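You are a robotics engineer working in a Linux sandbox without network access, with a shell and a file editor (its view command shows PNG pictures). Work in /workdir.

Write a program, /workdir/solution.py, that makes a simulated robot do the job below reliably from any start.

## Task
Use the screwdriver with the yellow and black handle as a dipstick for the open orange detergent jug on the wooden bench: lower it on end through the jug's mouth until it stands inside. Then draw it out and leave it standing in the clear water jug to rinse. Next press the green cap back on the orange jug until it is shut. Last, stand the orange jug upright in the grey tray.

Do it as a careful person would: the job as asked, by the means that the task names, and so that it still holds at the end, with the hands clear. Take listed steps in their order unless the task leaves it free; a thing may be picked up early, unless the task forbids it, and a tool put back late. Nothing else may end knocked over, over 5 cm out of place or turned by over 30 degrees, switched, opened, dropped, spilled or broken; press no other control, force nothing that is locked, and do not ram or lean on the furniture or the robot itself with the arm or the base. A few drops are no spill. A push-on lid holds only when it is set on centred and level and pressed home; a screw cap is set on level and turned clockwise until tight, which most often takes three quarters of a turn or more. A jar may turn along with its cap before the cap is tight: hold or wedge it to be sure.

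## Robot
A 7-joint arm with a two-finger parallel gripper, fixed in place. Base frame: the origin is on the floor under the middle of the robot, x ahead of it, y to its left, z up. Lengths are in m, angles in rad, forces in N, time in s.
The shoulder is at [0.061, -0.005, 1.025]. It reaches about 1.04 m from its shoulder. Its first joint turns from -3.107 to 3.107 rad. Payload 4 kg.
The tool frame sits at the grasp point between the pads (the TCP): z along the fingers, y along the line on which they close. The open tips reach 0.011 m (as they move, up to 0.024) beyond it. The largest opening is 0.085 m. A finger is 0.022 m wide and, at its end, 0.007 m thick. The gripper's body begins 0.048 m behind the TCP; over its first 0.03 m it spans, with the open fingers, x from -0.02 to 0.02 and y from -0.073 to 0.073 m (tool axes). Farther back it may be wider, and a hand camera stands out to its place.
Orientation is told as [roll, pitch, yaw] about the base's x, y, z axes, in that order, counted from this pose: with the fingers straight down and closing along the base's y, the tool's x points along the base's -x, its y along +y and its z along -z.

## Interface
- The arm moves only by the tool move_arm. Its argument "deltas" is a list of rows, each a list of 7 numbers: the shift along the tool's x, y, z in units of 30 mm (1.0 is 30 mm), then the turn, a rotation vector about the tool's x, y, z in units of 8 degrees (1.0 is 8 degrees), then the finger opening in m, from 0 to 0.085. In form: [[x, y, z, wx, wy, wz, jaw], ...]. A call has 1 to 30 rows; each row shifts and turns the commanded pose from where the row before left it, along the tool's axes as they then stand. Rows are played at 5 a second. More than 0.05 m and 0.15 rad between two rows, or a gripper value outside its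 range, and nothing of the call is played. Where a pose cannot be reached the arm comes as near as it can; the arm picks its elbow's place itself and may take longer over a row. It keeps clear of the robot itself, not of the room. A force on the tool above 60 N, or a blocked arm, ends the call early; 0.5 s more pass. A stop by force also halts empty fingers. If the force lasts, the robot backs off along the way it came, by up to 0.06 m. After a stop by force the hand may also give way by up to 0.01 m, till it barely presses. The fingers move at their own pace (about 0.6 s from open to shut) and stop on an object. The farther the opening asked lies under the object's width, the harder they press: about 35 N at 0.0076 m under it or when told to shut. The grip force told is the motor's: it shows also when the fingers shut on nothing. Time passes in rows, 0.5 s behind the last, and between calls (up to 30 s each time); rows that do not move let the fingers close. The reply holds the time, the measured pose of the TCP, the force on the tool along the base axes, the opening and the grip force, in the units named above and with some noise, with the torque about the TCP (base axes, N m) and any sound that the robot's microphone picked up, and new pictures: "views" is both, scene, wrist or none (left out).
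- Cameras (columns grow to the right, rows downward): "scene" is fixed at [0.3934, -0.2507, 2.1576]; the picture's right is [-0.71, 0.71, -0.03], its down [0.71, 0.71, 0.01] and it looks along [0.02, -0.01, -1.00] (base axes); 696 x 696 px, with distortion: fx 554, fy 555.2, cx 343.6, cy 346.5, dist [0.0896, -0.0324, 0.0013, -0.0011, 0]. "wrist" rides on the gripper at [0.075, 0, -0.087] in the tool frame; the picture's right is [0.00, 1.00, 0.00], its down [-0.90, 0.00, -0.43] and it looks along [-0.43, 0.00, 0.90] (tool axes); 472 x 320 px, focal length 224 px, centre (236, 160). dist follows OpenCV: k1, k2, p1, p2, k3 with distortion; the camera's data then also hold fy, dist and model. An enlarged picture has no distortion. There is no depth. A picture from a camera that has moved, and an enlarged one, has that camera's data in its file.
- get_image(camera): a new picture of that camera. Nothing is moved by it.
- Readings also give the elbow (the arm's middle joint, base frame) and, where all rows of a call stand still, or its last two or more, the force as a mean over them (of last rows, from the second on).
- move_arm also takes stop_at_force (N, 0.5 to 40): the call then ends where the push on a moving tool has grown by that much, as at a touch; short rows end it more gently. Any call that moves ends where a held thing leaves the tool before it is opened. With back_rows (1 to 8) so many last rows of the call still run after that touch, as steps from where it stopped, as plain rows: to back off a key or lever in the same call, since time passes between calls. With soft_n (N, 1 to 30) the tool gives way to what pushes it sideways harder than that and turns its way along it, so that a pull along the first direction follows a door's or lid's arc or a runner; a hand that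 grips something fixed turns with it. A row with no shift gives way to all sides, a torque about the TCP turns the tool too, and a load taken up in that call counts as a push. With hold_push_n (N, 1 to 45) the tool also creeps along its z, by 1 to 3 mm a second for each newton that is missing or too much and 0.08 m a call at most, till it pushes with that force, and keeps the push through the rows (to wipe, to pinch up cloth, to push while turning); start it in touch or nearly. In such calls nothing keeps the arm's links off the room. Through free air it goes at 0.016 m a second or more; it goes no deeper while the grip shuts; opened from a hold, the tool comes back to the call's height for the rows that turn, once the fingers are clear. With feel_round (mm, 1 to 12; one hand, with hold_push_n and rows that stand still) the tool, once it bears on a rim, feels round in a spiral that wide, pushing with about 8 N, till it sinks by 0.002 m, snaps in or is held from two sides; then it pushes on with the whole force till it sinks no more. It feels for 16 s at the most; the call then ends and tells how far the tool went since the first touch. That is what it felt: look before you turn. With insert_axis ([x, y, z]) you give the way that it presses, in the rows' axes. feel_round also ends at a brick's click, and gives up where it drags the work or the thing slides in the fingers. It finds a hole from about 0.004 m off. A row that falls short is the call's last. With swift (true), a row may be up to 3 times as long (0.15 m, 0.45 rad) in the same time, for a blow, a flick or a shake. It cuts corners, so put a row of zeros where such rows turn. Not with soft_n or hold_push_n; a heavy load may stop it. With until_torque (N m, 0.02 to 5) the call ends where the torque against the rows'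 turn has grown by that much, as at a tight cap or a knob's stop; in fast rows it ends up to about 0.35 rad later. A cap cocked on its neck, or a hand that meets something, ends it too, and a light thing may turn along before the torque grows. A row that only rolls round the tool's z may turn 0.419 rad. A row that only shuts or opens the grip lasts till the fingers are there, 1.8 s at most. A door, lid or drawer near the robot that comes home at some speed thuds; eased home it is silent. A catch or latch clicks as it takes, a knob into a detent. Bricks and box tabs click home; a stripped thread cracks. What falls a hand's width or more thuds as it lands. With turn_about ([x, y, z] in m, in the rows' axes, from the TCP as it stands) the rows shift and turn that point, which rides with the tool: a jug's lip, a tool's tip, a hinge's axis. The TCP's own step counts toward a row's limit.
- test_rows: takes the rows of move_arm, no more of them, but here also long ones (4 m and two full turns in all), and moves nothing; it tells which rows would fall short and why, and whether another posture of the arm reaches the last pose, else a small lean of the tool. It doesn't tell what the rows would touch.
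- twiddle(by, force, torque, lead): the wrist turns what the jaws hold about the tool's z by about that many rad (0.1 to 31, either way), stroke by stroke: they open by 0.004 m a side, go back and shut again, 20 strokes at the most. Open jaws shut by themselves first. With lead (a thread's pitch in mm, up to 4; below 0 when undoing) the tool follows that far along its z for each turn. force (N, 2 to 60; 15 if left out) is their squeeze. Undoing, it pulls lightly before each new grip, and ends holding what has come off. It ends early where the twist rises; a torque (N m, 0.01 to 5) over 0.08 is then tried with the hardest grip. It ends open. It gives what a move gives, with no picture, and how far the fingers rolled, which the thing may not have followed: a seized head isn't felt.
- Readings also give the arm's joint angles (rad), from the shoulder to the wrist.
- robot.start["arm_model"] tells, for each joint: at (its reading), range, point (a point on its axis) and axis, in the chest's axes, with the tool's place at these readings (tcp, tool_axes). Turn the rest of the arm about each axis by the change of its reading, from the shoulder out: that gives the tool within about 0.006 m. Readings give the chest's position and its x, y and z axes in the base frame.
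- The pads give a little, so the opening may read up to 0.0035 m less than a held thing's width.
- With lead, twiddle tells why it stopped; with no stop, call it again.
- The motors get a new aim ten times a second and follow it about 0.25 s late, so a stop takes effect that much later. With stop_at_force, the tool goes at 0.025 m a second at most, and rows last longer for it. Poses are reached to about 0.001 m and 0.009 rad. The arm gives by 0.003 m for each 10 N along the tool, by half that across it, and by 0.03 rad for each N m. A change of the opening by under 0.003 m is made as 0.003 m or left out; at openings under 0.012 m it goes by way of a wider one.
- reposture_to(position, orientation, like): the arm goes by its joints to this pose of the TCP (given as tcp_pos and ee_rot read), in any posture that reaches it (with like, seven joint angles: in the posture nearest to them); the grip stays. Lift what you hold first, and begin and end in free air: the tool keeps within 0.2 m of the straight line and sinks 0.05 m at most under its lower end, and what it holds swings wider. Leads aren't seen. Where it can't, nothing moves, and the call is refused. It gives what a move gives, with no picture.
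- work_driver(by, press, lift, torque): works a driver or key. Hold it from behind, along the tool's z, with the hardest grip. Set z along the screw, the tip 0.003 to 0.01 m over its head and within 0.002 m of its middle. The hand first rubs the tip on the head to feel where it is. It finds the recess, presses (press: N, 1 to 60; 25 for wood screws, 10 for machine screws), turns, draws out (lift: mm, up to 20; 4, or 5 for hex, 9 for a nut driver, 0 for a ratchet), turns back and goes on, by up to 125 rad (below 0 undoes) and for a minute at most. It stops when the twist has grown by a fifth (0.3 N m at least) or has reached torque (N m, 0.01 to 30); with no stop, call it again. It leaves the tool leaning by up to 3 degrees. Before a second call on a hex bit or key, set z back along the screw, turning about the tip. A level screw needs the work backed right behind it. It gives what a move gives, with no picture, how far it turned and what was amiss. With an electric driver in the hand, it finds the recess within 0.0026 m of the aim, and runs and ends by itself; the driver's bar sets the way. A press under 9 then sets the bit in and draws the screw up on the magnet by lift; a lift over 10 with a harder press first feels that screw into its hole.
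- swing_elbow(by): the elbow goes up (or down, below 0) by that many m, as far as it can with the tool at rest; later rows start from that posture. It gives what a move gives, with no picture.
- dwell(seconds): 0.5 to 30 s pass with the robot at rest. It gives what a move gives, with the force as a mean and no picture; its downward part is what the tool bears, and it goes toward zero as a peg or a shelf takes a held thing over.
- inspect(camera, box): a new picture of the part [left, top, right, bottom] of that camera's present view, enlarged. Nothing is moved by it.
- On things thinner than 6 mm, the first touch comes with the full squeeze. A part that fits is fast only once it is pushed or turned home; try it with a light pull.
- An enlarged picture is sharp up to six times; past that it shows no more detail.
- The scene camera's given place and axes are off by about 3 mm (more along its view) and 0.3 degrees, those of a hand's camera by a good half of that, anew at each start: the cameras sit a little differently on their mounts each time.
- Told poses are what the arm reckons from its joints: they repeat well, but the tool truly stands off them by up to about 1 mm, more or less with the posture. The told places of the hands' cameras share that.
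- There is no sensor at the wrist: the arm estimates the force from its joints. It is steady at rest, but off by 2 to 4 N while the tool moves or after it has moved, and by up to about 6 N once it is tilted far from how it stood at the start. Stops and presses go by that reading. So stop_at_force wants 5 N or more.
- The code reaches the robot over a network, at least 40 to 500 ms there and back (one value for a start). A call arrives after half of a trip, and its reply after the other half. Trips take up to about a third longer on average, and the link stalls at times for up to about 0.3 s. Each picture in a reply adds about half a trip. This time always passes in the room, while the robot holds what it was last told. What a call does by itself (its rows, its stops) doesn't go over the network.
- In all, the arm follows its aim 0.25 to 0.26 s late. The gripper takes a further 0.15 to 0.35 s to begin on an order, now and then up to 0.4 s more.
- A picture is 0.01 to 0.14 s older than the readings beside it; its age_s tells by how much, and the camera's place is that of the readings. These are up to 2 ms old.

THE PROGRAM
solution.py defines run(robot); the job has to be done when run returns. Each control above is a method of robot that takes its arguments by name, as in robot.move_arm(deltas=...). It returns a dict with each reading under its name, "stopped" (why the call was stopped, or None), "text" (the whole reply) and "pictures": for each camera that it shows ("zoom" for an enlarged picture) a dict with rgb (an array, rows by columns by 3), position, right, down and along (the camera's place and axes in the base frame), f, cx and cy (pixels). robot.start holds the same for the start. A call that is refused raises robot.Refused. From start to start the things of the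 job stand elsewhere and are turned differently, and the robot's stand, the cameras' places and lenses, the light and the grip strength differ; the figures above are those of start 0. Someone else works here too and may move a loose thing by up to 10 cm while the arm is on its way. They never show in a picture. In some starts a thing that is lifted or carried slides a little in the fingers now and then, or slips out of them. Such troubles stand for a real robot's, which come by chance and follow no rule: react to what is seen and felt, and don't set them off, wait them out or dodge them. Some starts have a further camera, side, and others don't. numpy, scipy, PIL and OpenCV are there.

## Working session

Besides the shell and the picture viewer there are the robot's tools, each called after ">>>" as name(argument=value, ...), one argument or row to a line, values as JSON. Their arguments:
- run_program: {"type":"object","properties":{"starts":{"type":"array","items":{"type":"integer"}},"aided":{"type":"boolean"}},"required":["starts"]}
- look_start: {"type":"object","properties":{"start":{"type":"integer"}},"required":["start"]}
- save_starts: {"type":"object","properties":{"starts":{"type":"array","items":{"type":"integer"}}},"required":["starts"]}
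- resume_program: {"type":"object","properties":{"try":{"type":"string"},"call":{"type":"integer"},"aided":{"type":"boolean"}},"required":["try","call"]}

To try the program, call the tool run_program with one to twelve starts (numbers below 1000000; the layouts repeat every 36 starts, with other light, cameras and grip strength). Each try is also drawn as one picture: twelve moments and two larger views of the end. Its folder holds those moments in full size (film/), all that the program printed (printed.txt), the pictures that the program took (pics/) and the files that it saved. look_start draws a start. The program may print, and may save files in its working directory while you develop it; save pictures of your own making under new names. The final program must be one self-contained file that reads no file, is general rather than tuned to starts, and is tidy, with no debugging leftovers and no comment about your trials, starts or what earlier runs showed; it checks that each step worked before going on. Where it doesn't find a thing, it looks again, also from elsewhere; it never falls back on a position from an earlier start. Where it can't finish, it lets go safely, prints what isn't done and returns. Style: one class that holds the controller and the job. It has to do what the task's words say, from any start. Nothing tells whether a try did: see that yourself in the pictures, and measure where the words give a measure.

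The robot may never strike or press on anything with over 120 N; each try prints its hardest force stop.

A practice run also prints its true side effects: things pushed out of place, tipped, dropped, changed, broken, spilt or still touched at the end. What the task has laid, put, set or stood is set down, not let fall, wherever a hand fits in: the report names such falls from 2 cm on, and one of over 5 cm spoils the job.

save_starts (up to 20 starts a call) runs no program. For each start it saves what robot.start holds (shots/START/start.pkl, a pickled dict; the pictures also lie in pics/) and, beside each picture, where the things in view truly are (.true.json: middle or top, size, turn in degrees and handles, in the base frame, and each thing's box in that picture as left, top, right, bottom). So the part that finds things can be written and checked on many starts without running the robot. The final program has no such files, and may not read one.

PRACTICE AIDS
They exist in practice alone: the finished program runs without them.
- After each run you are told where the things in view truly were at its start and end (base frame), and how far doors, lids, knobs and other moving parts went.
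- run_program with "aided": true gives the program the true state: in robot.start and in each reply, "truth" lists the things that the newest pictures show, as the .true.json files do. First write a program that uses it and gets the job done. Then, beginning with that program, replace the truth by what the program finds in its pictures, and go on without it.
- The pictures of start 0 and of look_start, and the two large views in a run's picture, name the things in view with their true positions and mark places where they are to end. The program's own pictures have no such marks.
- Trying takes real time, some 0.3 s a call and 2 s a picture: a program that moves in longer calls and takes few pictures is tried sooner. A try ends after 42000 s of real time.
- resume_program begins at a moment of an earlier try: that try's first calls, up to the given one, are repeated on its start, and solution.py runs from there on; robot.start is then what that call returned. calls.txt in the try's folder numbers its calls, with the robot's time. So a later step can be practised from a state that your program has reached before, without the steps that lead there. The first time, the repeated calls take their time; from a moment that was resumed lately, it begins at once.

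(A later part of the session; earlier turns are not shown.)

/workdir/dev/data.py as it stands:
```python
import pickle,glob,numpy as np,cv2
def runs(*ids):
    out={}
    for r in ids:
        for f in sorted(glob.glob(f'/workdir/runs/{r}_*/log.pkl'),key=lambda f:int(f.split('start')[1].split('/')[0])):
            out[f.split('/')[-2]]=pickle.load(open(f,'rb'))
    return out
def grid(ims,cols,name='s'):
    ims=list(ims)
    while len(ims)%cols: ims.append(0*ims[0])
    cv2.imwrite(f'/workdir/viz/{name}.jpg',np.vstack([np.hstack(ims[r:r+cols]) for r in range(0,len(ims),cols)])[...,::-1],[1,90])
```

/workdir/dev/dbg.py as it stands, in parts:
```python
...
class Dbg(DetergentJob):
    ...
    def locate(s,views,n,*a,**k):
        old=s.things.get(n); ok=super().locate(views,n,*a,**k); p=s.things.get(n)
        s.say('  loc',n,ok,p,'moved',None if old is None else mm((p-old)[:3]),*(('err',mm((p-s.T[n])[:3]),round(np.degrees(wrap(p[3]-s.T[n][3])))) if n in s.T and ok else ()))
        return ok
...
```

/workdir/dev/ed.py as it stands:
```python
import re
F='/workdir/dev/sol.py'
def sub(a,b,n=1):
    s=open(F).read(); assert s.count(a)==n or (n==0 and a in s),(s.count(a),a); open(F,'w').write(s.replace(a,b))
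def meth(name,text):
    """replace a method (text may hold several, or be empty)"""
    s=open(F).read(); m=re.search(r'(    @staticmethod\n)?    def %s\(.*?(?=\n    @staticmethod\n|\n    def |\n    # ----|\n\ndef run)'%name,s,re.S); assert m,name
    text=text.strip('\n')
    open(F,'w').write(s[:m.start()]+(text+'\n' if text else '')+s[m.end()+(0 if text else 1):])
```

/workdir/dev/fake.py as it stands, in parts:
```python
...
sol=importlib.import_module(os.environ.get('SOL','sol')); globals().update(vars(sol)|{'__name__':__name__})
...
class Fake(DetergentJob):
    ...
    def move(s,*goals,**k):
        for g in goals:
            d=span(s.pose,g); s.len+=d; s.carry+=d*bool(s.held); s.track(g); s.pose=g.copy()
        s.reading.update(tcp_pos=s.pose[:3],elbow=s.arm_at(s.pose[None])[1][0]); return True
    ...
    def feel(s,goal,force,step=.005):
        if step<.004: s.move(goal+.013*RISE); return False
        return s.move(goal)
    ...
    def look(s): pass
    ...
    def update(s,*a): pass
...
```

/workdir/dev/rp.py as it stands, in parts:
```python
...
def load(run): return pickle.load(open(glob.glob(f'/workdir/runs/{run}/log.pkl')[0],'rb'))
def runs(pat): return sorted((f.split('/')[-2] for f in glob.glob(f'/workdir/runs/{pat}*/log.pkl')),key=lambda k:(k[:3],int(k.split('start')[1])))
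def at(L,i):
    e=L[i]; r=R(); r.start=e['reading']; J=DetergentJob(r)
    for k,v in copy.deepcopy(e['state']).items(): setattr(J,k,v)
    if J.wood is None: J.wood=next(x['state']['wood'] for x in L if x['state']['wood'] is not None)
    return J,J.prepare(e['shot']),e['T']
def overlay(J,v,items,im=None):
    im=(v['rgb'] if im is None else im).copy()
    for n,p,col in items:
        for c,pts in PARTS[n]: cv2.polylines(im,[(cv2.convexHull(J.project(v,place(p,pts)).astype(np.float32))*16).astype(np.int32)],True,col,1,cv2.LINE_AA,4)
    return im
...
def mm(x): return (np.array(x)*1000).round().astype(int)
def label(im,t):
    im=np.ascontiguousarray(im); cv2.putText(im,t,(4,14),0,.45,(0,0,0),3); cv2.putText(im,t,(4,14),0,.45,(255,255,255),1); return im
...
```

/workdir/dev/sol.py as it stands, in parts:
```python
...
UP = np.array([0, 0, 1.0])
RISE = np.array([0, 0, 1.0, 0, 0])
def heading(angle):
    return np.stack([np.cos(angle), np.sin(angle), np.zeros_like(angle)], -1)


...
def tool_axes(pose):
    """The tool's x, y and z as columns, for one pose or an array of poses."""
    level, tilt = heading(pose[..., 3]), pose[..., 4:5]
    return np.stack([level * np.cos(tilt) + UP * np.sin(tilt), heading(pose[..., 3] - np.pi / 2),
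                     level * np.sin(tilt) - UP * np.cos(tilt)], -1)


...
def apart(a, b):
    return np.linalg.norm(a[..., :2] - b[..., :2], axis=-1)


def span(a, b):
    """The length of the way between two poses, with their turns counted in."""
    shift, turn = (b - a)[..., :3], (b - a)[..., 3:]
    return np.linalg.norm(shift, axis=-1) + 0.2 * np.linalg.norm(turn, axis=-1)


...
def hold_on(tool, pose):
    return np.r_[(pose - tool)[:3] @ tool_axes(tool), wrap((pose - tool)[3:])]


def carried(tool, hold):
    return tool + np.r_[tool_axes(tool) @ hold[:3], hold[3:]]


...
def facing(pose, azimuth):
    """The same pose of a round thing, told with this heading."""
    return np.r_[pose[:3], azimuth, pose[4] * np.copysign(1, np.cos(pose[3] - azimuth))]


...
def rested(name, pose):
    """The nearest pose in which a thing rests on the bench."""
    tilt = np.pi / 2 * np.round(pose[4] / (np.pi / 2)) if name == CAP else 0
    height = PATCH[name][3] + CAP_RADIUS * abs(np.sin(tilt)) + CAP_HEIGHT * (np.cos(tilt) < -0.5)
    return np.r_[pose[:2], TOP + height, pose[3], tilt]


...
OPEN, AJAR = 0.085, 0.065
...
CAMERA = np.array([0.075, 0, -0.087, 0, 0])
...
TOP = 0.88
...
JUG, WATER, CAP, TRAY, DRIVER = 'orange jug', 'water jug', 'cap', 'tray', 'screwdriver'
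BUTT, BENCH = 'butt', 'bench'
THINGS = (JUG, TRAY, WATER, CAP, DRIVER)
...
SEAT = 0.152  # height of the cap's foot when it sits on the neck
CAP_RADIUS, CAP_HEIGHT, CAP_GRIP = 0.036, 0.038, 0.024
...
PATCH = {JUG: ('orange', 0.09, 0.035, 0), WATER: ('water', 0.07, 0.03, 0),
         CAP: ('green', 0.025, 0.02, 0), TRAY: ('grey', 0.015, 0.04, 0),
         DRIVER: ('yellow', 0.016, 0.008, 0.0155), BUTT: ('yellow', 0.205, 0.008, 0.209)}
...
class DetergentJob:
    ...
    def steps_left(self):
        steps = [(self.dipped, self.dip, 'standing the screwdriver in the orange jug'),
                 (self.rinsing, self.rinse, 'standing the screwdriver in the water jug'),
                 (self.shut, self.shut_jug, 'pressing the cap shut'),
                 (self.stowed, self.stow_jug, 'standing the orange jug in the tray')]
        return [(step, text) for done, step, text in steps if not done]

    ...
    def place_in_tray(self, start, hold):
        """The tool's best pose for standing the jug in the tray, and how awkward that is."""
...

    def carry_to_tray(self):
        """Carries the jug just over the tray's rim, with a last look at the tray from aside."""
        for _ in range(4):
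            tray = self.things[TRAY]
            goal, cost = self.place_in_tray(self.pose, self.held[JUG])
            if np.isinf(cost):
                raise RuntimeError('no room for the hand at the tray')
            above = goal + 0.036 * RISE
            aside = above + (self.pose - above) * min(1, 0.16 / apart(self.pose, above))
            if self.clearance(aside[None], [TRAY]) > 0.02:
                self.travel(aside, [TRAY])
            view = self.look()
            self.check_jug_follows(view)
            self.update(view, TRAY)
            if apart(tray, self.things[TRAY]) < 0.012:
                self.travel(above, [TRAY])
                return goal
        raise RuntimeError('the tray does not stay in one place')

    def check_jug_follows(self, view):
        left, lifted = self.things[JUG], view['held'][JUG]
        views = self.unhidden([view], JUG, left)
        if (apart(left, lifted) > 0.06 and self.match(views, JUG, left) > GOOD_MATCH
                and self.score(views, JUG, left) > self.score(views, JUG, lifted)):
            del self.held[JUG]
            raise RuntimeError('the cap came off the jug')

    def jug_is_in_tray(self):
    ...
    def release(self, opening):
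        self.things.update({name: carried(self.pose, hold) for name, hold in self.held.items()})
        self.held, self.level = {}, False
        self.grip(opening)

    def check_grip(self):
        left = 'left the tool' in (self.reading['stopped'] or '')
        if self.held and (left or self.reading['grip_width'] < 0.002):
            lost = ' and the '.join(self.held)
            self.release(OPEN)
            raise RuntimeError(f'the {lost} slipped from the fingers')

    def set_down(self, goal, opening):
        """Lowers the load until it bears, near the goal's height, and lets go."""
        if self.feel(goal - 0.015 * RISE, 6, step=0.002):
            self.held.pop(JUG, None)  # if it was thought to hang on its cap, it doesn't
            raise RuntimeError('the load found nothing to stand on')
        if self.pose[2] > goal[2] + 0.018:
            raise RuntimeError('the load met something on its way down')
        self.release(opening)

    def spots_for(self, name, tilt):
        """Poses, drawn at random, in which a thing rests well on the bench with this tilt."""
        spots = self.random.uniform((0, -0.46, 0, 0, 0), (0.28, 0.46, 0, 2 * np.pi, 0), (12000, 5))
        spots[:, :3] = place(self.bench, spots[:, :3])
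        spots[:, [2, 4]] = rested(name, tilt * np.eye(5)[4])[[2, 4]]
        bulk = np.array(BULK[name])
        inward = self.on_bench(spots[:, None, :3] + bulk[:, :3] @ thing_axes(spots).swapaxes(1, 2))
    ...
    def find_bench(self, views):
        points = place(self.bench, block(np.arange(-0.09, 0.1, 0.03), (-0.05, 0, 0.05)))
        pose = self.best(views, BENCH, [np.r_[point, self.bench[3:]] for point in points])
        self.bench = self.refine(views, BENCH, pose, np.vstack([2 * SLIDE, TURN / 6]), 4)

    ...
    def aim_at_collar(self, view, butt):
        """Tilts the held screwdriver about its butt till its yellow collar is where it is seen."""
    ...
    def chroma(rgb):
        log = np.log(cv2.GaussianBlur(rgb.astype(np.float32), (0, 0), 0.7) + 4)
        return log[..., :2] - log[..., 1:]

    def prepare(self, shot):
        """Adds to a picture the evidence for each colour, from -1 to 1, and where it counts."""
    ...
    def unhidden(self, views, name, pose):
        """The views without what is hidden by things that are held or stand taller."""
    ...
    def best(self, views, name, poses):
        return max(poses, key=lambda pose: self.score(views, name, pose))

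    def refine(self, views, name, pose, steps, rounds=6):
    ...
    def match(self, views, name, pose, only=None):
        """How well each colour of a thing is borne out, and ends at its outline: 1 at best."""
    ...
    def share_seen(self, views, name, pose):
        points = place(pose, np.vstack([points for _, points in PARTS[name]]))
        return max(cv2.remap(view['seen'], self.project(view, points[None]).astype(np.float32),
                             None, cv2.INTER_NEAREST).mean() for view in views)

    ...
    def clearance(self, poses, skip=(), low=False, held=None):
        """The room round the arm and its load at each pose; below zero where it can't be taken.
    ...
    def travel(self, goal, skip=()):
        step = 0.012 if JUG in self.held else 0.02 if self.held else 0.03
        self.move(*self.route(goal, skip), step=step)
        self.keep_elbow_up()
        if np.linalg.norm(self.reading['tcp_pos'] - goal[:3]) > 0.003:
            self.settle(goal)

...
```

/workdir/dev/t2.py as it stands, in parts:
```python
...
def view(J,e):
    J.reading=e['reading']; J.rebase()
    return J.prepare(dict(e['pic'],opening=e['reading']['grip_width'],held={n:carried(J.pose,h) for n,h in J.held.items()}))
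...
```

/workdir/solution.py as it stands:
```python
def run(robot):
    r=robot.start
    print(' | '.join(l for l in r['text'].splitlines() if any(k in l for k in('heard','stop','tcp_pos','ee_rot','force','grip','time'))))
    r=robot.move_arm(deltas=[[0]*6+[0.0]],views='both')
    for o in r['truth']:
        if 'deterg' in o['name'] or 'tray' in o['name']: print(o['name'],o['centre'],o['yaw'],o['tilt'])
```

View /workdir/viz/s108.jpg

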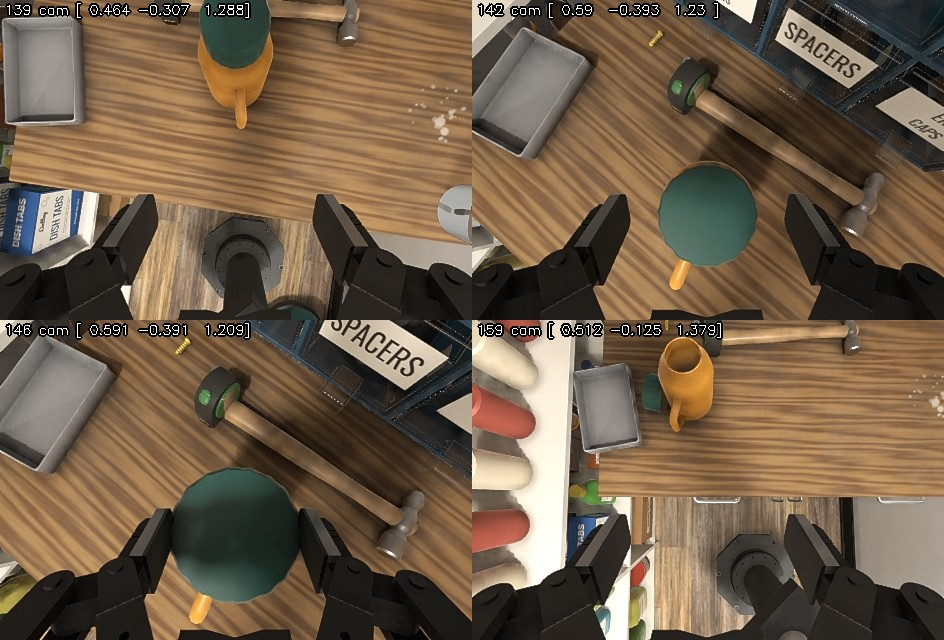

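View /workdir/viz/s.jpg

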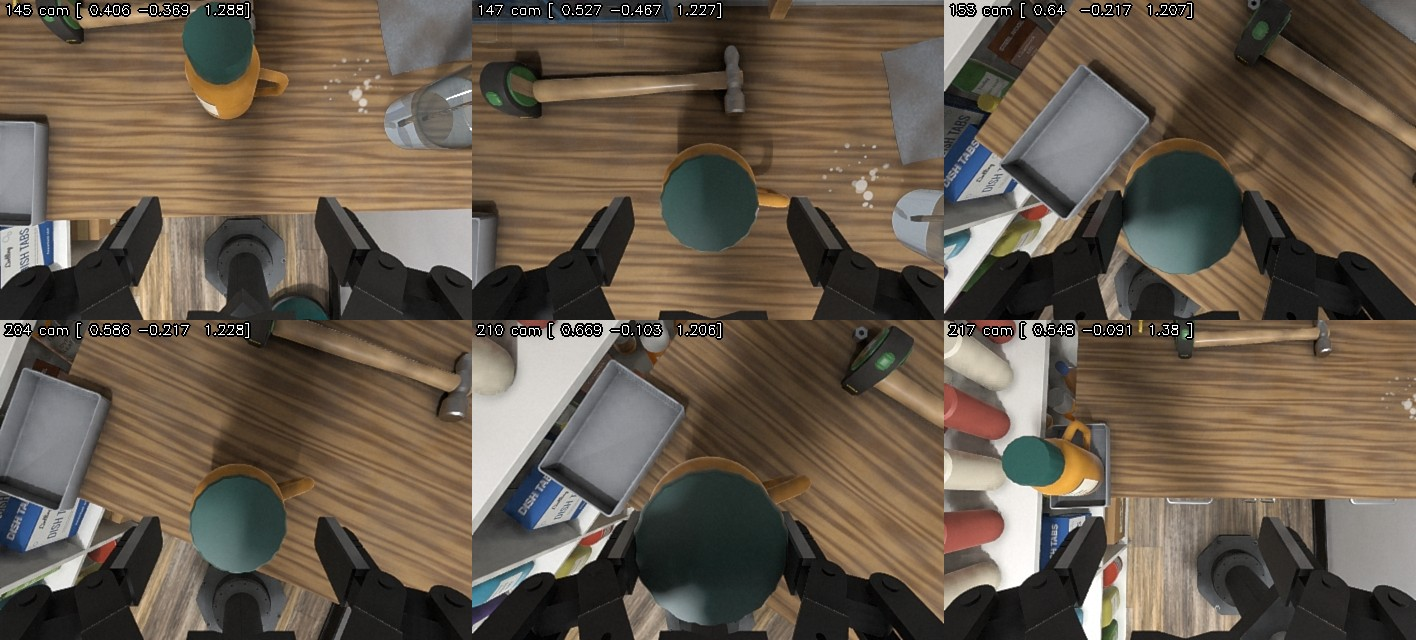

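```bash
cd /workdir
python - <<'E'
import re,glob
import numpy as np
for f in sorted(glob.glob('runs/0[12]*/log.txt')):
    L=open(f).read().splitlines(); out=[]
    for l in L:
        m=re.match(r'(\d+)\s+held (\w+) \[\s*(-?\d+)\s+(-?\d+)\s+(-?\d+)\] (\S+) (\S+)',l)
        if m:
            h=np.array(list(map(int,m.groups()[2:5]))); n=m[2]
            nom=np.array([23,0,2]) if n=='screwdriver' else np.array([-11,0,21])
            if np.linalg.norm(h-nom)>8: out.append(f'{m[1]}s {n[:3]} {h.tolist()} {m[6]}')
    if out: print(f[5:-8],out[:5])
E
grep -h "stow_jug" runs/027_start7[5-8]/log.txt | grep -v "look_\|approach" | cut -c1-170 | head -30
```

```text
010_start15 ['311s cap [-13, -2, 30] -25.1']
012_start22 ['91s scr [12, -2, 1] 32.7', '97s scr [12, -2, 0] 33.9']
012_start24 ['90s scr [19, 2, 9] 24.4']
012_start25 ['146s scr [18, -3, 9] 25.0']
012_start27 ['61s scr [18, 2, 8] 24.4']
012_start28 ['109s scr [13, 1, 4] 30.1']
013_start22 ['188s cap [-21, -1, 13] -34.4', '191s cap [-21, -1, 13] -34.4', '206s cap [-22, -1, 13] -34.4', '209s cap [-23, -1, 14] -34.4', '223s cap [-22, -1, 14] -34.4']
014_start22 ['156s cap [-18, -1, 15] -34.4', '159s cap [-18, -1, 15] -34.4', '176s cap [-18, -1, 15] -34.4', '178s cap [-17, -1, 15] -34.4', '195s cap [-17, -1, 14] -34.4']
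016_start22 ['203s cap [-17, -1, 14] -34.4', '206s cap [-17, -1, 15] -34.4', '216s cap [-17, -1, 15] -34.4', '218s cap [-17, -1, 14] -34.4', '228s cap [-17, -1, 14] -34.4']
017_start30 ['79s scr [20, 1, 10] 25.0']
019_start38 ['102s scr [25, -2, -6] 26.7']
019_start42 ['73s scr [18, 0, 9] 23.9']
021_start40 ['76s scr [16, 0, 9] 23.9', '161s scr [16, 0, 9] 23.9']
021_start44 ['106s scr [17, 3, 12] 24.1']
021_start46 ['291s scr [14, 0, 15] 24.1']
027_start77 ['157s scr [16, 2, 6] 23.8']
027_start78 ['76s scr [16, 4, 11] 24.4']
027_start79 ['144s scr [16, 1, 6] 23.7', '151s scr [15, 0, 5] 24.6', '156s scr [13, 1, 7] 27.5', '162s scr [12, 0, 5] 30.3']
027_start80 ['78s scr [17, -1, 8] 25.0', '130s scr [28, -2, -5] 26.3']
027_start83 ['46s scr [17, -3, 8] 24.7']
027_start85 ['170s scr [24, -1, -7] 27.3', '183s scr [22, 1, -6] 28.7']
239  mv stow_jug/lower [ 0.351 -0.558  1.056 -1.086  0.45 ] 1 err [0 0 0] [0.7, -0.4, 2.3] 0.0853 
244  mv stow_jug [ 0.351 -0.558  1.096 -1.086  0.45 ] 1 err [0 0 0] [1.2, 0.8, -3.7] 0.0698 
296  mv stow_jug/lower [ 0.373 -0.547  1.056 -1.309  0.45 ] 1 err [ 1  0 -1] [2.0, -0.9, 2.9] 0.0853 
301  mv stow_jug [ 0.373 -0.547  1.096 -1.309  0.45 ] 1 err [ 1 -1  0] [0.4, 2.1, -4.6] 0.0724 
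307  mv stow_jug/carry_to_tray/travel [ 0.547 -0.313  1.096 -0.483  0.45 ] 1 err [ 2 -1  0] [0.7, -1.5, -3.5] 0.0724 
308 PIC 31 stow_jug/carry_to_tray
314  mv stow_jug/carry_to_tray/travel [ 0.643 -0.185  1.096 -0.031  0.45 ] 2 err [0 1 0] [1.2, -0.6, -3.4] 0.0724 
320  mv stow_jug/set_down [ 0.643 -0.185  1.045 -0.031  0.45 ] 1 err [-1  0 15] [2.6, 0.0, -0.2] 0.0724 TOUCH
323  mv stow_jug [ 0.642 -0.185  1.12  -0.03   0.456] 1 err [ 0  0 -1] [1.6, -0.7, -0.9] 0.0853 
285  mv stow_jug/lower [ 0.308 -0.457  1.056 -1.07   0.45 ] 1 err [0 0 0] [0.4, -1.2, 1.9] 0.0847 
290  mv stow_jug [ 0.308 -0.457  1.096 -1.07   0.45 ] 1 err [ 0 -1  0] [-0.1, -1.3, -4.2] 0.0727 
294  mv stow_jug/carry_to_tray/travel [ 0.502 -0.371  1.096 -0.989  0.45 ] 1 err [ 0 -1  0] [0.8, -0.8, -5.3] 0.0727 
295 PIC 29 stow_jug/carry_to_tray
300  mv stow_jug/carry_to_tray/travel [ 0.648 -0.306  1.096 -0.928  0.45 ] 2 err [1 0 0] [-0.2, -1.5, -3.4] 0.0727 
305  mv stow_jug/set_down [ 0.648 -0.306  1.045 -0.928  0.45 ] 1 err [ 0  0 17] [1.6, 0.7, -1.3] 0.0727 TOUCH
308  mv stow_jug [ 0.648 -0.306  1.122 -0.929  0.447] 1 err [-1  0  0] [0.3, 1.2, -0.7] 0.0852 
320  mv stow_jug/lower [ 0.407 -0.426  1.056 -0.886  0.45 ] 1 err [ 0 -1  0] [0.9, -1.2, -0.1] 0.0853 
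324  mv stow_jug [ 0.407 -0.426  1.096 -0.886  0.45 ] 1 err [1 0 0] [0.1, -0.8, -6.5] 0.0707 
330  mv stow_jug/carry_to_tray/travel [ 0.636 -0.248  1.096 -0.554  0.45 ] 1 err [ 2  0 -2] [0.0, -3.2, -4.1] 0.0707 
331 PIC 32 stow_jug/carry_to_tray
336  mv stow_jug/carry_to_tray/travel [ 0.762 -0.15   1.096 -0.37   0.45 ] 2 err [ 0  0 -1] [0.0, -1.2, -5.0] 0.0707 
341  mv stow_jug/set_down [ 0.762 -0.15   1.045 -0.37   0.45 ] 1 err [-1  0 15] [-0.2, -0.9, -0.9] 0.0707 TOUCH
344  mv stow_jug [ 0.761 -0.15   1.121 -0.372  0.45 ] 1 err [ 0 -1  0] [1.1, -0.9, -0.8] 0.0853 
266  mv stow_jug/lower [ 0.34  -0.434  1.056 -0.731  0.45 ] 1 err [ 0  0 -1] [-0.7, 0.5, 1.4] 0.0853 
270  mv stow_jug [ 0.34  -0.434  1.096 -0.731  0.45 ] 1 err [ 1  0 -1] [-0.3, 0.3, -6.0] 0.0728 
274  mv stow_jug/carry_to_tray/travel [ 0.472 -0.359  1.096 -0.8    0.45 ] 1 err [ 0  0 -1] [-0.7, -0.3, -2.8] 0.0728 
275 PIC 27 stow_jug/carry_to_tray
279  mv stow_jug/carry_to_tray/travel [ 0.612 -0.281  1.096 -0.872  0.45 ] 2 err [0 0 0] [-2.2, 0.4, -4.4] 0.0728 
284  mv stow_jug/set_down [ 0.612 -0.281  1.045 -0.872  0.45 ] 1 err [ 0  0 16] [-0.3, 0.3, -1.2] 0.0728 TOUCH
287  mv stow_jug [ 0.612 -0.28   1.121 -0.872  0.449] 1 err [0 1 0] [-1.5, -0.9, -2.8] 0.0853 
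```

```bash
cd /workdir/dev; cmp sol.py sol_v6.py && python - <<'E'
from ed import *
meth('fit_held','''
    def fit_held(self, view):
        """Measures how the screwdriver or the cap sits in the fingers; a jug goes with its cap."""
        if not self.held:
            return
        name = CAP if CAP in self.held else DRIVER
        pose, side = carried(self.pose, self.held[name]), tool_axes(self.pose)[:, 1]
        sight = (pose[:3] - view['position']) / np.linalg.norm(pose[:3] - view['position'])
        shifts = 0.002 * np.c_[[side, np.cross(sight, side), 2 * sight], np.zeros((3, 2))]
        if name == CAP:
            pose = self.refine([view], CAP, pose, shifts, 5)
            pitch = np.r_[0.002 * heading(pose[3]), 0, 0.05]
            tipped = self.refine([view], CAP, pose, np.vstack([shifts, pitch]), 5)
            if abs(tipped[4] - pose[4]) > 0.08:  # less can't be told from none
                pose = tipped
        else:
            pose = self.best([view], BUTT, pose + np.outer(np.arange(-12, 13), shifts[1]))
            for _ in range(2):
                pose = self.aim_at_collar(view, self.refine([view], BUTT, pose, shifts, 5))
        if self.match([view], BUTT if name == DRIVER else CAP, pose, PATCH[name][0]) < 0.1:
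            raise RuntimeError(f'the {name} is not seen in the fingers')
        hold = hold_on(self.pose, pose)
        if JUG in self.held:
            self.held[JUG][:3] += (hold - self.held[CAP])[:3]
        self.held[name] = hold
''')
E
cat > j1.py <<'E'
"""fit of the held cap in all logged jug-carry pictures"""
from rp import *
for r in runs('02')+runs('019'):
    L=load(r)
    for i,e in enumerate(L):
        if 'carry_to_tray' in e['tag']:
            J,v,T=at(L,i); h0=J.held[CAP].copy(); J.fit_held(v); p=carried(J.pose,J.held[CAP]); p0=carried(J.pose,h0)
            print(r[:3],r[9:],i,'slide',mm((p-p0)[:3]),'tilt %.0f'%np.degrees(p[4]),*(('true',mm((T[CAP]-p0)[:3]),'%.0f'%np.degrees(T[CAP][4])) if CAP in T else ()),'m %.2f'%J.match([v],CAP,p,'green'))
E
timeout 300 python j1.py
```

```text
021 40 47 slide [ 1 -1 -5] tilt -0 true [ 0  0 -3] 0 m 0.79
021 40 54 slide [ 0 -1 -2] tilt 0 true [ 0  0 -2] 0 m 0.89
021 45 51 slide [ 1  1 -4] tilt -0 true [-1  1 -2] 0 m 0.87
021 46 50 slide [ 1 -1 -2] tilt -0 true [ 1 -1 -1] 0 m 0.92
021 46 57 slide [ 1  0 -1] tilt -0 true [ 1 -1 -1] 0 m 0.95
021 47 45 slide [ 0  0 -2] tilt 0 true [ 0 -1 -2] 0 m 0.92
022 34 27 slide [-1 -2 -3] tilt 0 true [ 0  0 -3] 0 m 0.93
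022 48 27 slide [ 1  0 -2] tilt -0 true [-1  1 -1] 0 m 0.92
022 49 27 slide [-1 -1 -4] tilt -0 true [-3  0 -3] 0 m 0.85
022 50 27 slide [ 0  0 -2] tilt 0 true [-1  1  0] 0 m 0.90
022 51 25 slide [-1 -2 -2] tilt -0 true [-1  0 -1] 1 m 0.90
022 52 35 slide [ 1  0 -3] tilt -0 true [-1  0 -1] 1 m 0.84
022 53 25 slide [ 0 -3 -5] tilt -0 true [ 0  0 -1] 1 m 0.77
022 54 29 slide [ 1  1 -8] tilt 0 true [-1  2 -4] 1 m 0.78
022 55 29 slide [ 3  1 -3] tilt 0 true [ 1  0 -2] 0 m 0.97
022 56 33 slide [ 1 -1 -1] tilt -0 true [ 0  0 -3] 1 m 0.96
025 65 25 slide [ 0  0 -4] tilt 0 true [-2  1 -1] 0 m 0.74
026 65 27 slide [ 1  1 -4] tilt 0 true [-2  1 -3] 0 m 0.84
027 75 31 slide [-1  1 -5] tilt -0 true [ 0  0 -3] 1 m 0.90
027 76 29 slide [ 0  0 -4] tilt -0 true [ 1 -1 -3] 0 m 0.80
027 77 32 slide [ 1  0 -2] tilt 0 true [ 0  0 -1] 0 m 0.92
027 78 27 slide [ 0 -2 -3] tilt 0 true [-1  1 -1] 0 m 0.89
027 79 29 slide [ 0  1 -3] tilt 0 true [ 1 -2  0] 0 m 0.98
027 80 27 slide [ 1  0 -3] tilt 0 true [-2  1 -2] 0 m 0.95
027 81 28 slide [ 0  1 -3] tilt -0 true [ 0  1 -3] 0 m 0.90
027 82 27 slide [-1 -1 -2] tilt -0 true [ 0  0 -2] 0 m 0.85
027 83 26 slide [ 0 -1 -3] tilt 0 true [ 1 -2 -3] 0 m 0.92
027 84 27 slide [ 0 -3 -1] tilt 0 true [ 1 -1  0] 0 m 0.92
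027 85 38 slide [ 0  0 -3] tilt -0 true [-1  1 -3] 1 m 0.95
027 86 27 slide [ 0  1 -1] tilt -0 true [0 0 0] 1 m 0.91
028 82 29 slide [-1 -2 -2] tilt -0 true [ 0  0 -2] 0 m 0.89
028 86 29 slide [ 1  0 -2] tilt 0 true [0 0 0] 0 m 0.91
019 36 33 slide [ 1  0 -3] tilt 0 true [ 0  0 -4] 0 m 0.94
019 37 31 slide [-1 -1 -4] tilt -0 true [-3  2 -3] 1 m 0.84
019 38 25 slide [ 0 -1 -3] tilt -0 true [-2  0 -3] 0 m 0.90
019 39 25 slide [ 0  0 -7] tilt -0 true [-3  1 -3] 0 m 0.86
019 41 33 slide [-2 -2 -2] tilt -0 true [-1 -2 -2] 0 m 0.96
019 42 27 slide [ 1  1 -3] tilt -0 true [-1 -1 -1] 0 m 0.90
```

```bash
cd /workdir/dev; cat > j2.py <<'E'
"""fit of the held cap in the pictures of unlogged runs: j2.py run woodpic pic,pic"""
from rp import *
import json
def shot(run,n):
    f=f'/workdir/runs/{run}/pics/{int(n):03d}_wrist'; c=json.load(open(f+'.json'))
    return dict({k:np.array(v) if isinstance(v,list) else v for k,v in c.items()},rgb=cv2.imread(f+'.png')[...,::-1].copy(),opening=.072,held={})
J,_,_=at(load('027_start75'),31); ims=[]
for a in sys.argv[1:]:
    run,w,ns=a.split(':'); J.wood=np.median(J.chroma(shot(run,w)['rgb'])[60:170,100:380],(0,1))
    for n in ns.split(','):
        s=shot(run,n); x=-.902*s['down']-.431*s['along']; z=-.431*s['down']+.902*s['along']; y=s['right']
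        J.pose=np.r_[s['position']-.075*x+.087*z,np.arctan2(y[0],-y[1]),np.arctan2(x[2],-z[2])]
        p0=np.r_[J.pose[:3]-CAP_GRIP*UP,J.pose[3],0]; J.held={CAP:hold_on(J.pose,p0)}; v=J.prepare(s); J.fit_held(v); p=carried(J.pose,J.held[CAP])
        print(run,n,'tool',J.pose,'slide',mm((p-p0)[:3]),'tilt %.0f'%np.degrees(p[4]),'m %.2f'%J.match([v],CAP,p,'green'))
        ims.append(label(overlay(J,v,[(CAP,p,(255,0,0))]),run+' '+n))
grid(ims,3)
E
timeout 100 python j2.py 030_start108:10:146 030_start101:6:153,210
```

```text
030_start108 146 tool [ 0.577 -0.389  1.095 -0.127  0.595] slide [  4   0 -20] tilt 0 m 0.91
030_start101 153 tool [ 0.611 -0.212  1.097 -0.155  0.448] slide [  1  -1 -29] tilt 0 m 0.83
030_start101 210 tool [ 0.64  -0.098  1.095 -0.16   0.458] slide [ 0 -2 -5] tilt 0 m 0.79
```

```bash
cd /workdir/dev; cat fake.py; cat x5.py; cat chk.py; cat ../dev/sum.py 2>/dev/null | head -30
```

```text
"""planning test with a kinematic stub and true poses"""
import os,sys,json,time,numpy as np,cam,importlib
sol=importlib.import_module(os.environ.get('SOL','sol')); globals().update(vars(sol)|{'__name__':__name__})
np.set_printoptions(precision=3,suppress=True,linewidth=200)
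off=json.load(open('/workdir/dev/off.json'))
LAY=json.load(open('/workdir/dev/layouts.json'))
NAMES={JUG:('detergent jug',.0228),WATER:('water jug',.022),CAP:('detergent jug cap',0),TRAY:('odds and ends tray',0),DRIVER:('flat screwdriver',.104)}
def tpose(T,n):
    k,o=NAMES[n]; t=T[k]; a=np.radians(t['yaw']); p=np.array(t['centre'])-o*heading(a)
    return np.array([p[0],p[1],TOP+PATCH[n][3],a+(np.pi if n==DRIVER else 0),0])
class R:
    Refused=KeyError
class Fake(DetergentJob):
    def __init__(s,i,seed=None):
        r=R(); r.start=cam.start(i); r.start.pop('pictures'); s.first=True; super().__init__(r); s.reading=dict(r.start)
        s.T={n:tpose(LAY[str(i)],n) for n in NAMES}; u,v=off[str(i)]; s.B=np.r_[cam.uv2xy(u,.457+v),TOP,-np.pi/4,0]; s.notes=[]; s.len=0; s.minroom=1; s.carry=0; s.over=0
        if os.environ.get('CAPT'): s.T[CAP]=rested(CAP,s.T[CAP]+(0,0,0,np.random.default_rng(i).uniform(0,7),float(os.environ['CAPT'])))
        if seed is not None:
            g=np.random.default_rng(seed*100+i); s.bench=s.B
            for _ in range(200):
                n=THINGS[g.integers(5)]; p=s.T[n]+np.r_[heading(g.uniform(0,7))*g.uniform(.04,.1),g.normal()*.3,0]
                b=np.array(BULK[n]); P=place(p,b[:,:3]); L=s.on_bench(P)
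                if (L[:,0]-b[:,3]*.8).min()<0 or (L[:,0]+b[:,3]).max()>.29 or (abs(L[:,1])+b[:,3]).max()>.52: continue
                if all((apart(P[:,None],place(s.T[m],np.array(BULK[m])[:,:3]))-b[:,3:]-np.array(BULK[m])[:,3]).min()>.015 for m in THINGS if m!=n): s.T[n]=p; s.notes.append('mv '+n); break
            s.bench=BENCH_SIDE
    def rebase(s):
        if s.first: s.first=False; super().rebase()
    def move(s,*goals,**k):
        for g in goals:
            d=span(s.pose,g); s.len+=d; s.carry+=d*bool(s.held); s.track(g); s.pose=g.copy()
        s.reading.update(tcp_pos=s.pose[:3],elbow=s.arm_at(s.pose[None])[1][0]); return True
    def track(s,g):
        if not s.held: s.since=0; return
        if JUG in s.held: return
        n=int(span(s.pose,g)/.01)+1
        for p in np.linspace(s.pose,g,n+1)[1:]:
            s.since=getattr(s,'since',0)+span(s.pose,g)/n
            load=p[:3]+tool_axes(p)@s.load_balls(s.held)[:,:3].mean(0); x,y,h=s.on_bench(load)
            s.tr=getattr(s,'tr',[])+[(s.since,x,h,CAP in s.held,s.dipped)]
    def feel(s,goal,force,step=.005):
        if step<.004: s.move(goal+.013*RISE); return False
        return s.move(goal)
    def keep_elbow_up(s): pass
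    def play(s,rows,**k): return s.reading
    def grip(s,o):
        s.jaw=o; w=o or (0 if sys._getframe(1).f_code.co_name!='take' else sys._getframe(1).f_locals['width']); s.reading['grip_width']=w; return w
    def survey(s):
        for p in place(s.bench,SURVEYS[0]): s.travel(tool_for(np.r_[p,s.bench[3],.52],CAMERA))
        if not s.things: s.things=s.T; s.bench=s.B
    def look(s): pass
    def observe(s,n):
        if n==DRIVER and s.things[n][4]<1: s.things[n][4]=0
        if n==CAP and not s.cap_is_up() and CAP not in s.held: s.things[n]=rested(n,s.things[n]); s.things[n][4]=wrap(s.things[n][4])
    def update(s,*a): pass
    def fit_held(s,*a): pass
    def check_jug_follows(s,*a): pass
    def is_below(s,*a): return True
    def plan_lying_grasp(s):
        p=super().plan_lying_grasp()
        if len(p)>2: s.notes.append('shift %.2f t%.1f'%(span(p[1],p[2]),p[1][4]))
        return p
    def route(s,g,skip):
        r=super().route(g,skip)
        if len(r)>2: s.notes.append('%dvia'%(len(r)-1))
        return r
    def choose(s,paths,costs,skip=(),low=False):
        p=super().choose(paths,costs,skip,low); r=s.sweep(p,skip,low).min()
        if r<.02: s.notes.append('%s %.0f'%(sys._getframe(1).f_code.co_name,r*1000))
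        return p
    def press_cap(s): s.reading['ft_force']=[0,0,50]; super().press_cap()
if __name__=='__main__':
  sol.ATTEMPTS=1; Fake.give_up=lambda s:None
  TR=[]; seed=None if sys.argv[1]=='-' else int(sys.argv[1])
  for i in map(int,sys.argv[2:] or range(36)):
    t=time.time(); f=Fake(i,seed); f.run(); TR+=f.tr
    if f.over>.05 or f.steps_left() or os.environ.get('ALL'): print(i,'len %.1f carry %.2f over %.2f'%(f.len,f.carry,f.over),f.notes,'%.0fs'%(time.time()-t))
  TR=np.array(TR,float); r=np.exp(-np.maximum(TR[:,1],0)/(.01+.25*TR[:,2]))
  for nm,m in (('drv',TR[:,4]==0),('drv2',(TR[:,4]==1)&(TR[:,3]==0)),('cap',TR[:,3]==1)):
    e=m&(TR[:,0]<.25); print(nm,'len %.2f'%(m.sum()*.01/36),'risk all %.2f early %.2f'%(r[m].mean(),r[e].mean()),'h early %.3f'%TR[e,2].mean(),'off %.3f'%(TR[m,1]<.02).mean())
"""practice only: lets go of the load at random moments, to try the recovery"""
from dbg import *
import dbg
class X(Dbg):
    todo=None; left=None
    def take(s,*n,**k):
        super().take(*n,**k)
        if s.todo is None:
            s.g=np.random.default_rng(int(abs(s.bench[0])*1e6)); s.todo={'dip','cap','jug','rinse'}
        ph='jug' if JUG in n else 'cap' if CAP in n else 'rinse' if s.dipped else 'dip'
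        s.left=None
        if ph in s.todo and not k.get('level',False) or ph=='jug' and ph in s.todo:
            s.todo.discard(ph); s.left=int(s.g.integers(*{'dip':(8,22),'rinse':(12,70),'cap':(7,24),'jug':(12,40)}[ph])); s.ph=ph
    def play(s,rows,views='none',**k):
        if s.held and s.left is not None and views=='none' and rows[0][6]==0:
            if s.left<len(rows):
                n=s.left; s.left=None
                r=super().play(rows[:n]+[r[:6]+[s.reading['grip_width']+.012] for r in rows[n:n+4]],views,**k)
                r['stopped']='the held thing left the tool'; print('drop',s.ph,'at',s.on_bench(np.array(r['tcp_pos']))); return r
            s.left-=len(rows)
        return super().play(rows,views,**k)
def run(robot): dbg.run(robot,X)
"""chk.py RUN : per start, the picture after the dip and the last looks at tray and water jug"""
import sys,glob,json,cv2,numpy as np
rows=[]
for d in sorted(glob.glob(f'/workdir/runs/{sys.argv[1]}_start*'),key=lambda d:int(d.split('start')[1])):
    fs=sorted(glob.glob(d+'/pics/*_wrist.json')); cams=[json.load(open(f)) for f in fs]
    def im(i): return cv2.imread(fs[i][:-4]+'png')
    dip=next(i for i,c in enumerate(cams) if 1.19<c['position'][2]<1.27 and -.93<c['along'][2]<-.72)
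    def crop(a,test):
        h=cv2.cvtColor(a,cv2.COLOR_BGR2HSV).astype(int); m=cv2.GaussianBlur(test(h).astype(np.float32)[:215],(0,0),7); m[:,:70]=0; m[:,420:]=0
        y,x=np.unravel_index(m.argmax(),m.shape); x=np.clip(x,85,387); y=np.clip(y+15,85,235); return a[y-85:y+85,x-85:x+85]
    t=np.hstack([im(dip)[95:265,151:321],crop(im(-3),lambda h:(h[...,0]>60)&(h[...,0]<98)&(h[...,1]>50)),im(-1)[40:210,220:390]]).copy()
    cv2.putText(t,d.split('start')[1],(4,16),0,.6,(0,0,0),4); cv2.putText(t,d.split('start')[1],(4,16),0,.6,(255,255,255),1); rows.append(np.pad(t,((2,2),(4,4),(0,0))))
cv2.imwrite('/workdir/viz/s.jpg',np.vstack([np.hstack(rows[i:i+3]) for i in range(0,len(rows),3)]))
"""short digest of log.txt files: troubles, sounds, big errors"""
import sys,glob,re
for pat in sys.argv[1:]:
  for f in sorted(glob.glob(f'/workdir/runs/{pat}*/log.txt'),key=lambda f:int(f.split('start')[1].split('/')[0])):
    out=[]; L=open(f).read().splitlines(); pic=''
    for i,l in enumerate(L):
        t=l.split()[0] if l.split() else ''
        if 'PIC' in l: pic=l.split()[2]
        if 'TROUBLE' in l or 'STOP' in l or 'Error' in l: out.append(l.split(';')[0][:90])
        elif 'ELBOW' in l: out.append(l.replace('ELBOW ','').strip())
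        elif 'HEARD' in l: out.append(t+' '+re.search(r"heard: ([^']*)",l).group(1)[:30]+'@'+l.split('/')[-1]+(' F%s'%re.search(r', (-?[\d.]+)\] [\d.]+ ',L[i+1]).group(1) if ' mv' in L[i+1] else ''))
        elif 'below' in l and 'mv' not in l: out.append('below '+l.split()[-1])
        elif '  loc' in l:
            n=l.split('loc ')[1].split(' True')[0].split(' False')[0]
            if 'False' in l:
                if n!='water jug': out.append(f'{t} P{pic} NOT {n}')
                continue
            m=re.search(r'moved \[([^\]]*)\]',l)
            if m and max(abs(int(x)) for x in m.group(1).split())>20: out.append(f'{t} P{pic} MOVED {n} [{m.group(1)}]')
            m=re.search(r'err \[([^\]]*)\]',l)
            if m and max(abs(int(x)) for x in m.group(1).split())>9: out.append(f'{t} P{pic} err {n} [{m.group(1)}]')
        elif '  held' in l:
            m=re.search(r'tip \[([^\]]*)\]',l)
            if m and max(abs(int(x)) for x in m.group(1).split())>14: out.append(f'{t} P{pic} tip [{m.group(1)}]')
        elif ' grip 0 ' in l and not any('grip' in o for o in out): out.append('grip '+l.split()[-1])
        elif 'set_cap_on' in l and 'TOUCH' in l: out.append('capz '+re.search(r'err \[([^\]]*)\]',l).group(1).split()[-1])
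        elif 'pick_up/set_down' in l: out.append('reloc')
    print(f.split('/')[-2],' | '.join(out).replace('TROUBLE Trouble','T')[:520])
```

```bash
cd /workdir/dev; python - <<'E'
from ed import *
meth('carry_to_tray','''
    def carry_to_tray(self):
        """Carries the jug low, looks at it and at the tray from near by, and crosses the rim."""
        hold = self.held[CAP]
        for _ in range(4):
            tray = self.things[TRAY]
            goal, cost = self.place_in_tray(self.pose, self.held[JUG])
            if np.isinf(cost):
                raise RuntimeError('no room for the hand at the tray')
            way = self.route(goal + 0.036 * RISE, [TRAY])
            poses = np.vstack([np.linspace(a, b) for a, b in zip([self.pose, *way], way)])
            self.travel(poses[np.argmax(apart(poses, goal) < 0.16)])
            view = self.look()
            self.check_jug_follows(view)
            self.fit_held(view)
            if span(hold, self.held[CAP]) > 0.013:
                raise RuntimeError('the jug has slid in the fingers')
            self.update(view, TRAY)
            if apart(tray, self.things[TRAY]) < 0.012:
                self.move(self.pose + 0.012 * RISE, step=0.006)
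                self.travel(goal + 0.048 * RISE, [TRAY])
                return goal
        raise RuntimeError('the tray does not stay in one place')
''')
sub('''            del self.held[JUG]
            raise RuntimeError('the cap came off the jug')
''','''            self.lose_jug()

    def lose_jug(self):
        del self.held[JUG]
        self.level = False
        raise RuntimeError('the cap came off the jug')
''')
sub('''            raise RuntimeError(f'the {lost} slipped from the fingers')
''','''            raise RuntimeError(f'the {lost} slipped from the fingers')
        if JUG in self.held and not self.shut:
            self.things[JUG] = rested(JUG, carried(self.pose, self.held[JUG]))
            self.lose_jug()
''')
meth('set_down','''
    def set_down(self, goal, opening):
        """Lowers the load until it bears, near the goal's height, and lets go."""
        name = next(iter(self.held))
        highest = carried(goal, self.held[name])[2] + 0.018
        if self.feel(goal - 0.015 * RISE, 6, step=0.002):
            if JUG in self.held:
                self.lose_jug()
            raise RuntimeError('the load found nothing to stand on')
        if carried(self.pose, self.held[name])[2] > highest:
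            self.fit_held(self.look())  # it may have slid in the fingers
        if carried(self.pose, self.held[name])[2] > highest:
            raise RuntimeError('the load met something on its way down')
        self.release(opening)
''')
E
cat > fake4.py <<'E'
"""how much of the tray is seen at the last look before the rim"""
import fake; from fake import *
class F(Fake):
    def check_jug_follows(s,*a):
        A=tool_axes(s.pose); v=dict(position=s.pose[:3]+A@CAMERA[:3],right=A[:,1],down=A@(-.902,0,-.431),along=A@(-.431,0,.902),f=224,cx=236,cy=160,opening=.072,rgb=np.zeros((320,472,3),np.uint8),held={n:carried(s.pose,h) for n,h in s.held.items()})
        s.wood=np.zeros(2); v=s.prepare(v); t=s.things[TRAY]
        s.out=(round(s.share_seen(s.unhidden([v],TRAY,t),TRAY,t),2),round(apart(s.pose,t),2),round(float(s.clearance(s.pose[None])[0]),3))
    def route(s,g,skip=()): return super().route(g,skip)
sol.ATTEMPTS=1; F.give_up=lambda s:None
for seed in (None,1):
    O=[]
    for i in range(36):
        f=F(i,seed); f.out=(np.nan,)*3; f.run(); O.append(f.out)
        if f.steps_left(): print(i,'left',f.steps_left()[0][1])
    O=np.array(O); print(seed,'seen',np.sort(O[:,0])[:14],'\ndist',np.sort(O[:,1])[[0,1,2,3,-8,-7,-6,-5,-4,-3,-2,-1]],'room',np.sort(O[:,2])[:5])
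E
(SOL=sol_v6 timeout 550 python fake4.py > /tmp/f6.txt 2>&1 &) ; timeout 550 python fake4.py; sleep 5; echo v6; cat /tmp/f6.txt
```

```text
None seen [0.5  0.5  0.5  0.5  0.5  0.5  0.62 0.62 0.75 0.75 0.75 0.75 0.75 0.75] 
dist [0.14 0.14 0.14 0.14 0.17 0.17 0.17 0.17 0.17 0.17 0.17 0.17] room [0.008 0.014 0.022 0.023 0.023]
1 seen [0.5  0.5  0.5  0.5  0.5  0.5  0.5  0.5  0.62 0.75 0.75 0.75 0.75 0.75] 
dist [0.14 0.14 0.14 0.14 0.17 0.17 0.17 0.17 0.17 0.17 0.17 0.17] room [0.006 0.008 0.01  0.014 0.017]
v6
None seen [0.   0.38 0.38 0.5  0.5  0.5  0.5  0.5  0.5  0.5  0.5  0.5  0.62 0.62] 
dist [0.15 0.15 0.15 0.15 0.31 0.32 0.34 0.34 0.36 0.37 0.42 0.57] room [-0.013 -0.002  0.003  0.021  0.025]
1 seen [0.   0.25 0.38 0.5  0.5  0.5  0.5  0.5  0.5  0.5  0.5  0.5  0.5  0.5 ] 
dist [0.15 0.15 0.15 0.15 0.3  0.32 0.34 0.34 0.36 0.36 0.41 0.57] room [-0.013 -0.002  0.02   0.021  0.025]
```

```bash
cd /workdir/dev; python - <<'E'
from ed import *
sub("apart(poses, goal) < 0.16)","apart(poses, tray) < 0.175)")
E
cat > x7.py <<'E'
"""resume an unlogged try while it carries the jug; the belief is made from that try's pictures"""
from dbg import *
import dbg,json
def shot(run,n):
    f=f'/workdir/runs/{run}/pics/{int(n):03d}_wrist'; c=json.load(open(f+'.json'))
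    return dict({k:np.array(v) if isinstance(v,list) else v for k,v in c.items()},rgb=cv2.imread(f+'.png')[...,::-1].copy(),opening=.085,held={})
def believe(s,run,first,tray,jug,cap,late):
    S=[shot(run,n) for n in first]; s.wood=np.median(s.chroma(S[1]['rgb'])[60:170,100:380],(0,1)); V=[s.prepare(x) for x in S]; s.find_bench(V)
    for n in THINGS: s.locate(V,n)
    s.shut=s.dipped=s.rinsing=True
    s.locate([s.prepare(shot(run,cap))],CAP); s.locate([s.prepare(shot(run,jug))],JUG); s.locate([s.prepare(shot(run,tray))],TRAY)
    V=[s.prepare(shot(run,n)) for n in late]; s.locate(V,WATER,.2); s.locate(V,DRIVER); s.things[JUG][:2]=s.things[CAP][:2]
C=json.load(open('/workdir/dev/x7.json'))
class X(Dbg):
    def run(s):
        believe(s,*C); s.jaw=0; print(s.things)
        grasp=np.r_[s.things[CAP][:2],TOP+SEAT+CAP_GRIP,s.pose[3:]]; s.things[CAP]=facing(s.things[CAP],s.pose[3])
        s.held={n:hold_on(grasp,s.things[n]) for n in (CAP,JUG)}; s.level=True
        try:
            s.set_down(s.carry_to_tray(),OPEN); s.move(s.pose+.06*RISE); s.stowed=True
        except RuntimeError as e: print('T',e)
        super().run()
def run(robot): dbg.run(robot,X)
E
echo '["030_start108",[8,10,15],137,139,142,[159,162,165]]' > x7.json
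printf "import sys; sys.path.insert(0,'/workdir/dev')\nfrom x7 import run\n" > ../solution.py
cd ..; sed -n 113,118p runs/030_start108/calls.txt; python - <<'E'
import json,glob,numpy as np
for r in ('108','101'):
    print(r,[(int(f[-14:-11]),np.round(json.load(open(f))['position'],2).tolist()) for f in sorted(glob.glob(f'/workdir/runs/030_start{r}/pics/*_wrist.json')) if 118<int(f[-14:-11])<182])
E
sed -n 1,12p runs/030_start101/calls.txt; python -c "
import json;print(json.load(open('/workdir/runs/030_start101/pics/153_wrist.json')))"
```

```text
113 261.3 s move_arm
114 265.0 s move_arm
115 267.1 s move_arm
116 269.9 s move_arm
117 270.9 s move_arm
118 278.2 s move_arm
108 [(119, [0.6, -0.41, 1.25]), (134, [0.6, -0.41, 1.25]), (137, [0.79, -0.13, 1.14]), (139, [0.46, -0.31, 1.29]), (142, [0.59, -0.39, 1.23]), (146, [0.59, -0.39, 1.21]), (159, [0.51, -0.13, 1.38]), (162, [0.32, -0.31, 1.38]), (165, [0.13, -0.51, 1.38]), (168, [0.17, -0.63, 1.32]), (171, [0.33, -0.48, 1.32]), (173, [0.48, -0.32, 1.32]), (175, [0.64, -0.17, 1.32]), (178, [0.71, -0.17, 1.18])]
101 [(123, [0.53, -0.47, 1.23]), (125, [0.53, -0.47, 1.25]), (140, [0.52, -0.47, 1.25]), (143, [0.69, -0.08, 1.14]), (145, [0.41, -0.37, 1.29]), (147, [0.53, -0.47, 1.23]), (153, [0.64, -0.22, 1.21]), (170, [0.55, -0.09, 1.38]), (172, [0.36, -0.28, 1.38]), (174, [0.16, -0.47, 1.38]), (177, [0.75, 0.02, 1.14]), (179, [0.45, -0.18, 1.29]), (181, [0.59, -0.22, 1.23])]
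1 1.0 s move_arm
2 7.0 s move_arm
3 8.0 s move_arm
4 10.8 s move_arm
5 12.0 s move_arm
6 15.0 s move_arm
7 16.0 s move_arm
8 23.2 s move_arm
9 24.3 s move_arm
10 26.1 s move_arm
11 29.6 s move_arm
12 30.5 s move_arm
{'position': [0.6402, -0.2172, 1.2074], 'right': [-0.1543, -0.988, -0.006], 'down': [-0.988, 0.1544, -0.002], 'along': [0.0028, 0.0056, -1.0], 'f': 224.5, 'cx': 236.0, 'cy': 160.0, 'age_s': 0.052}
```

>>> resume_program(
  try="030_start108",
  call=116,
  aided=true,
)

```text
start 108: the program ran to its end; ended at 372 s after 38 calls; force stops 0; side effects: none; picture: runs/032_start108/film.png
truly, at the start (base frame, m): flat screwdriver middle [0.313, -0.471, 0.895], turned 82.0 degrees; detergent jug middle [0.555, -0.378, 0.962], turned 146.0 degrees; water jug middle [0.133, -0.602, 0.955], turned -110.0 degrees; odds and ends tray middle [0.788, -0.132, 0.895], turned 145.0 degrees; pillar candle middle [0.674, 0.267, 0.98], turned -45.0 degrees
truly, at the end (base frame, m): flat screwdriver middle [0.131, -0.603, 0.989], turned 67.0 degrees; detergent jug middle [0.783, -0.126, 0.966], turned 147.0 degrees; water jug middle [0.133, -0.602, 0.955], turned -110.0 degrees; odds and ends tray middle [0.788, -0.132, 0.895], turned 145.0 degrees
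truly, parts that move: sandpaper drawer slides from 0 (shut) to 320 (open) mm: 0 at the start, 0 to 0 on the way, 0 at the end; driver drawer slides from 0 (shut) to 320 (open) mm: 0 at the start, 0 to 0 on the way, 0 at the end; fender washers drawer slides from 0 (shut) to 105 (open) mm: 0 at the start, 0 to 0 on the way, 0 at the end; lock nuts drawer slides from 0 (shut) to 105 (open) mm: 0 at the start, 0 to 0 on the way, 0 at the end; large plugs drawer slides from 0 (shut) to 105 (open) mm: 0 at the start, 0 to 0 on the way, 0 at the end; bumpers drawer slides from 0 (shut) to 105 (open) mm: -0 at the start, -0 to -0 on the way, -0 at the end; carriage bolts drawer slides from 0 (shut) to 105 (open) mm: -0 at the start, -0 to -0 on the way, -0 at the end; spacers drawer slides from 0 (shut) to 105 (open) mm: -0 at the start, -0 to -0 on the way, -0 at the end
{'orange jug': array([ 0.578, -0.391,  0.88 ,  2.614,  0.   ]), 'tray': array([ 0.789, -0.131,  0.88 ,  2.528,  0.   ]), 'water jug': array([ 0.139, -0.581,  0.88 ,  4.364,  0.   ]), 'cap': array([ 0.578, -0.391,  1.034,  0.   ,  0.   ]), 'screwdriver': array([ 0.117, -0.634,  1.084, -1.965,  1.247])}
T the jug has slid in the fingers
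```

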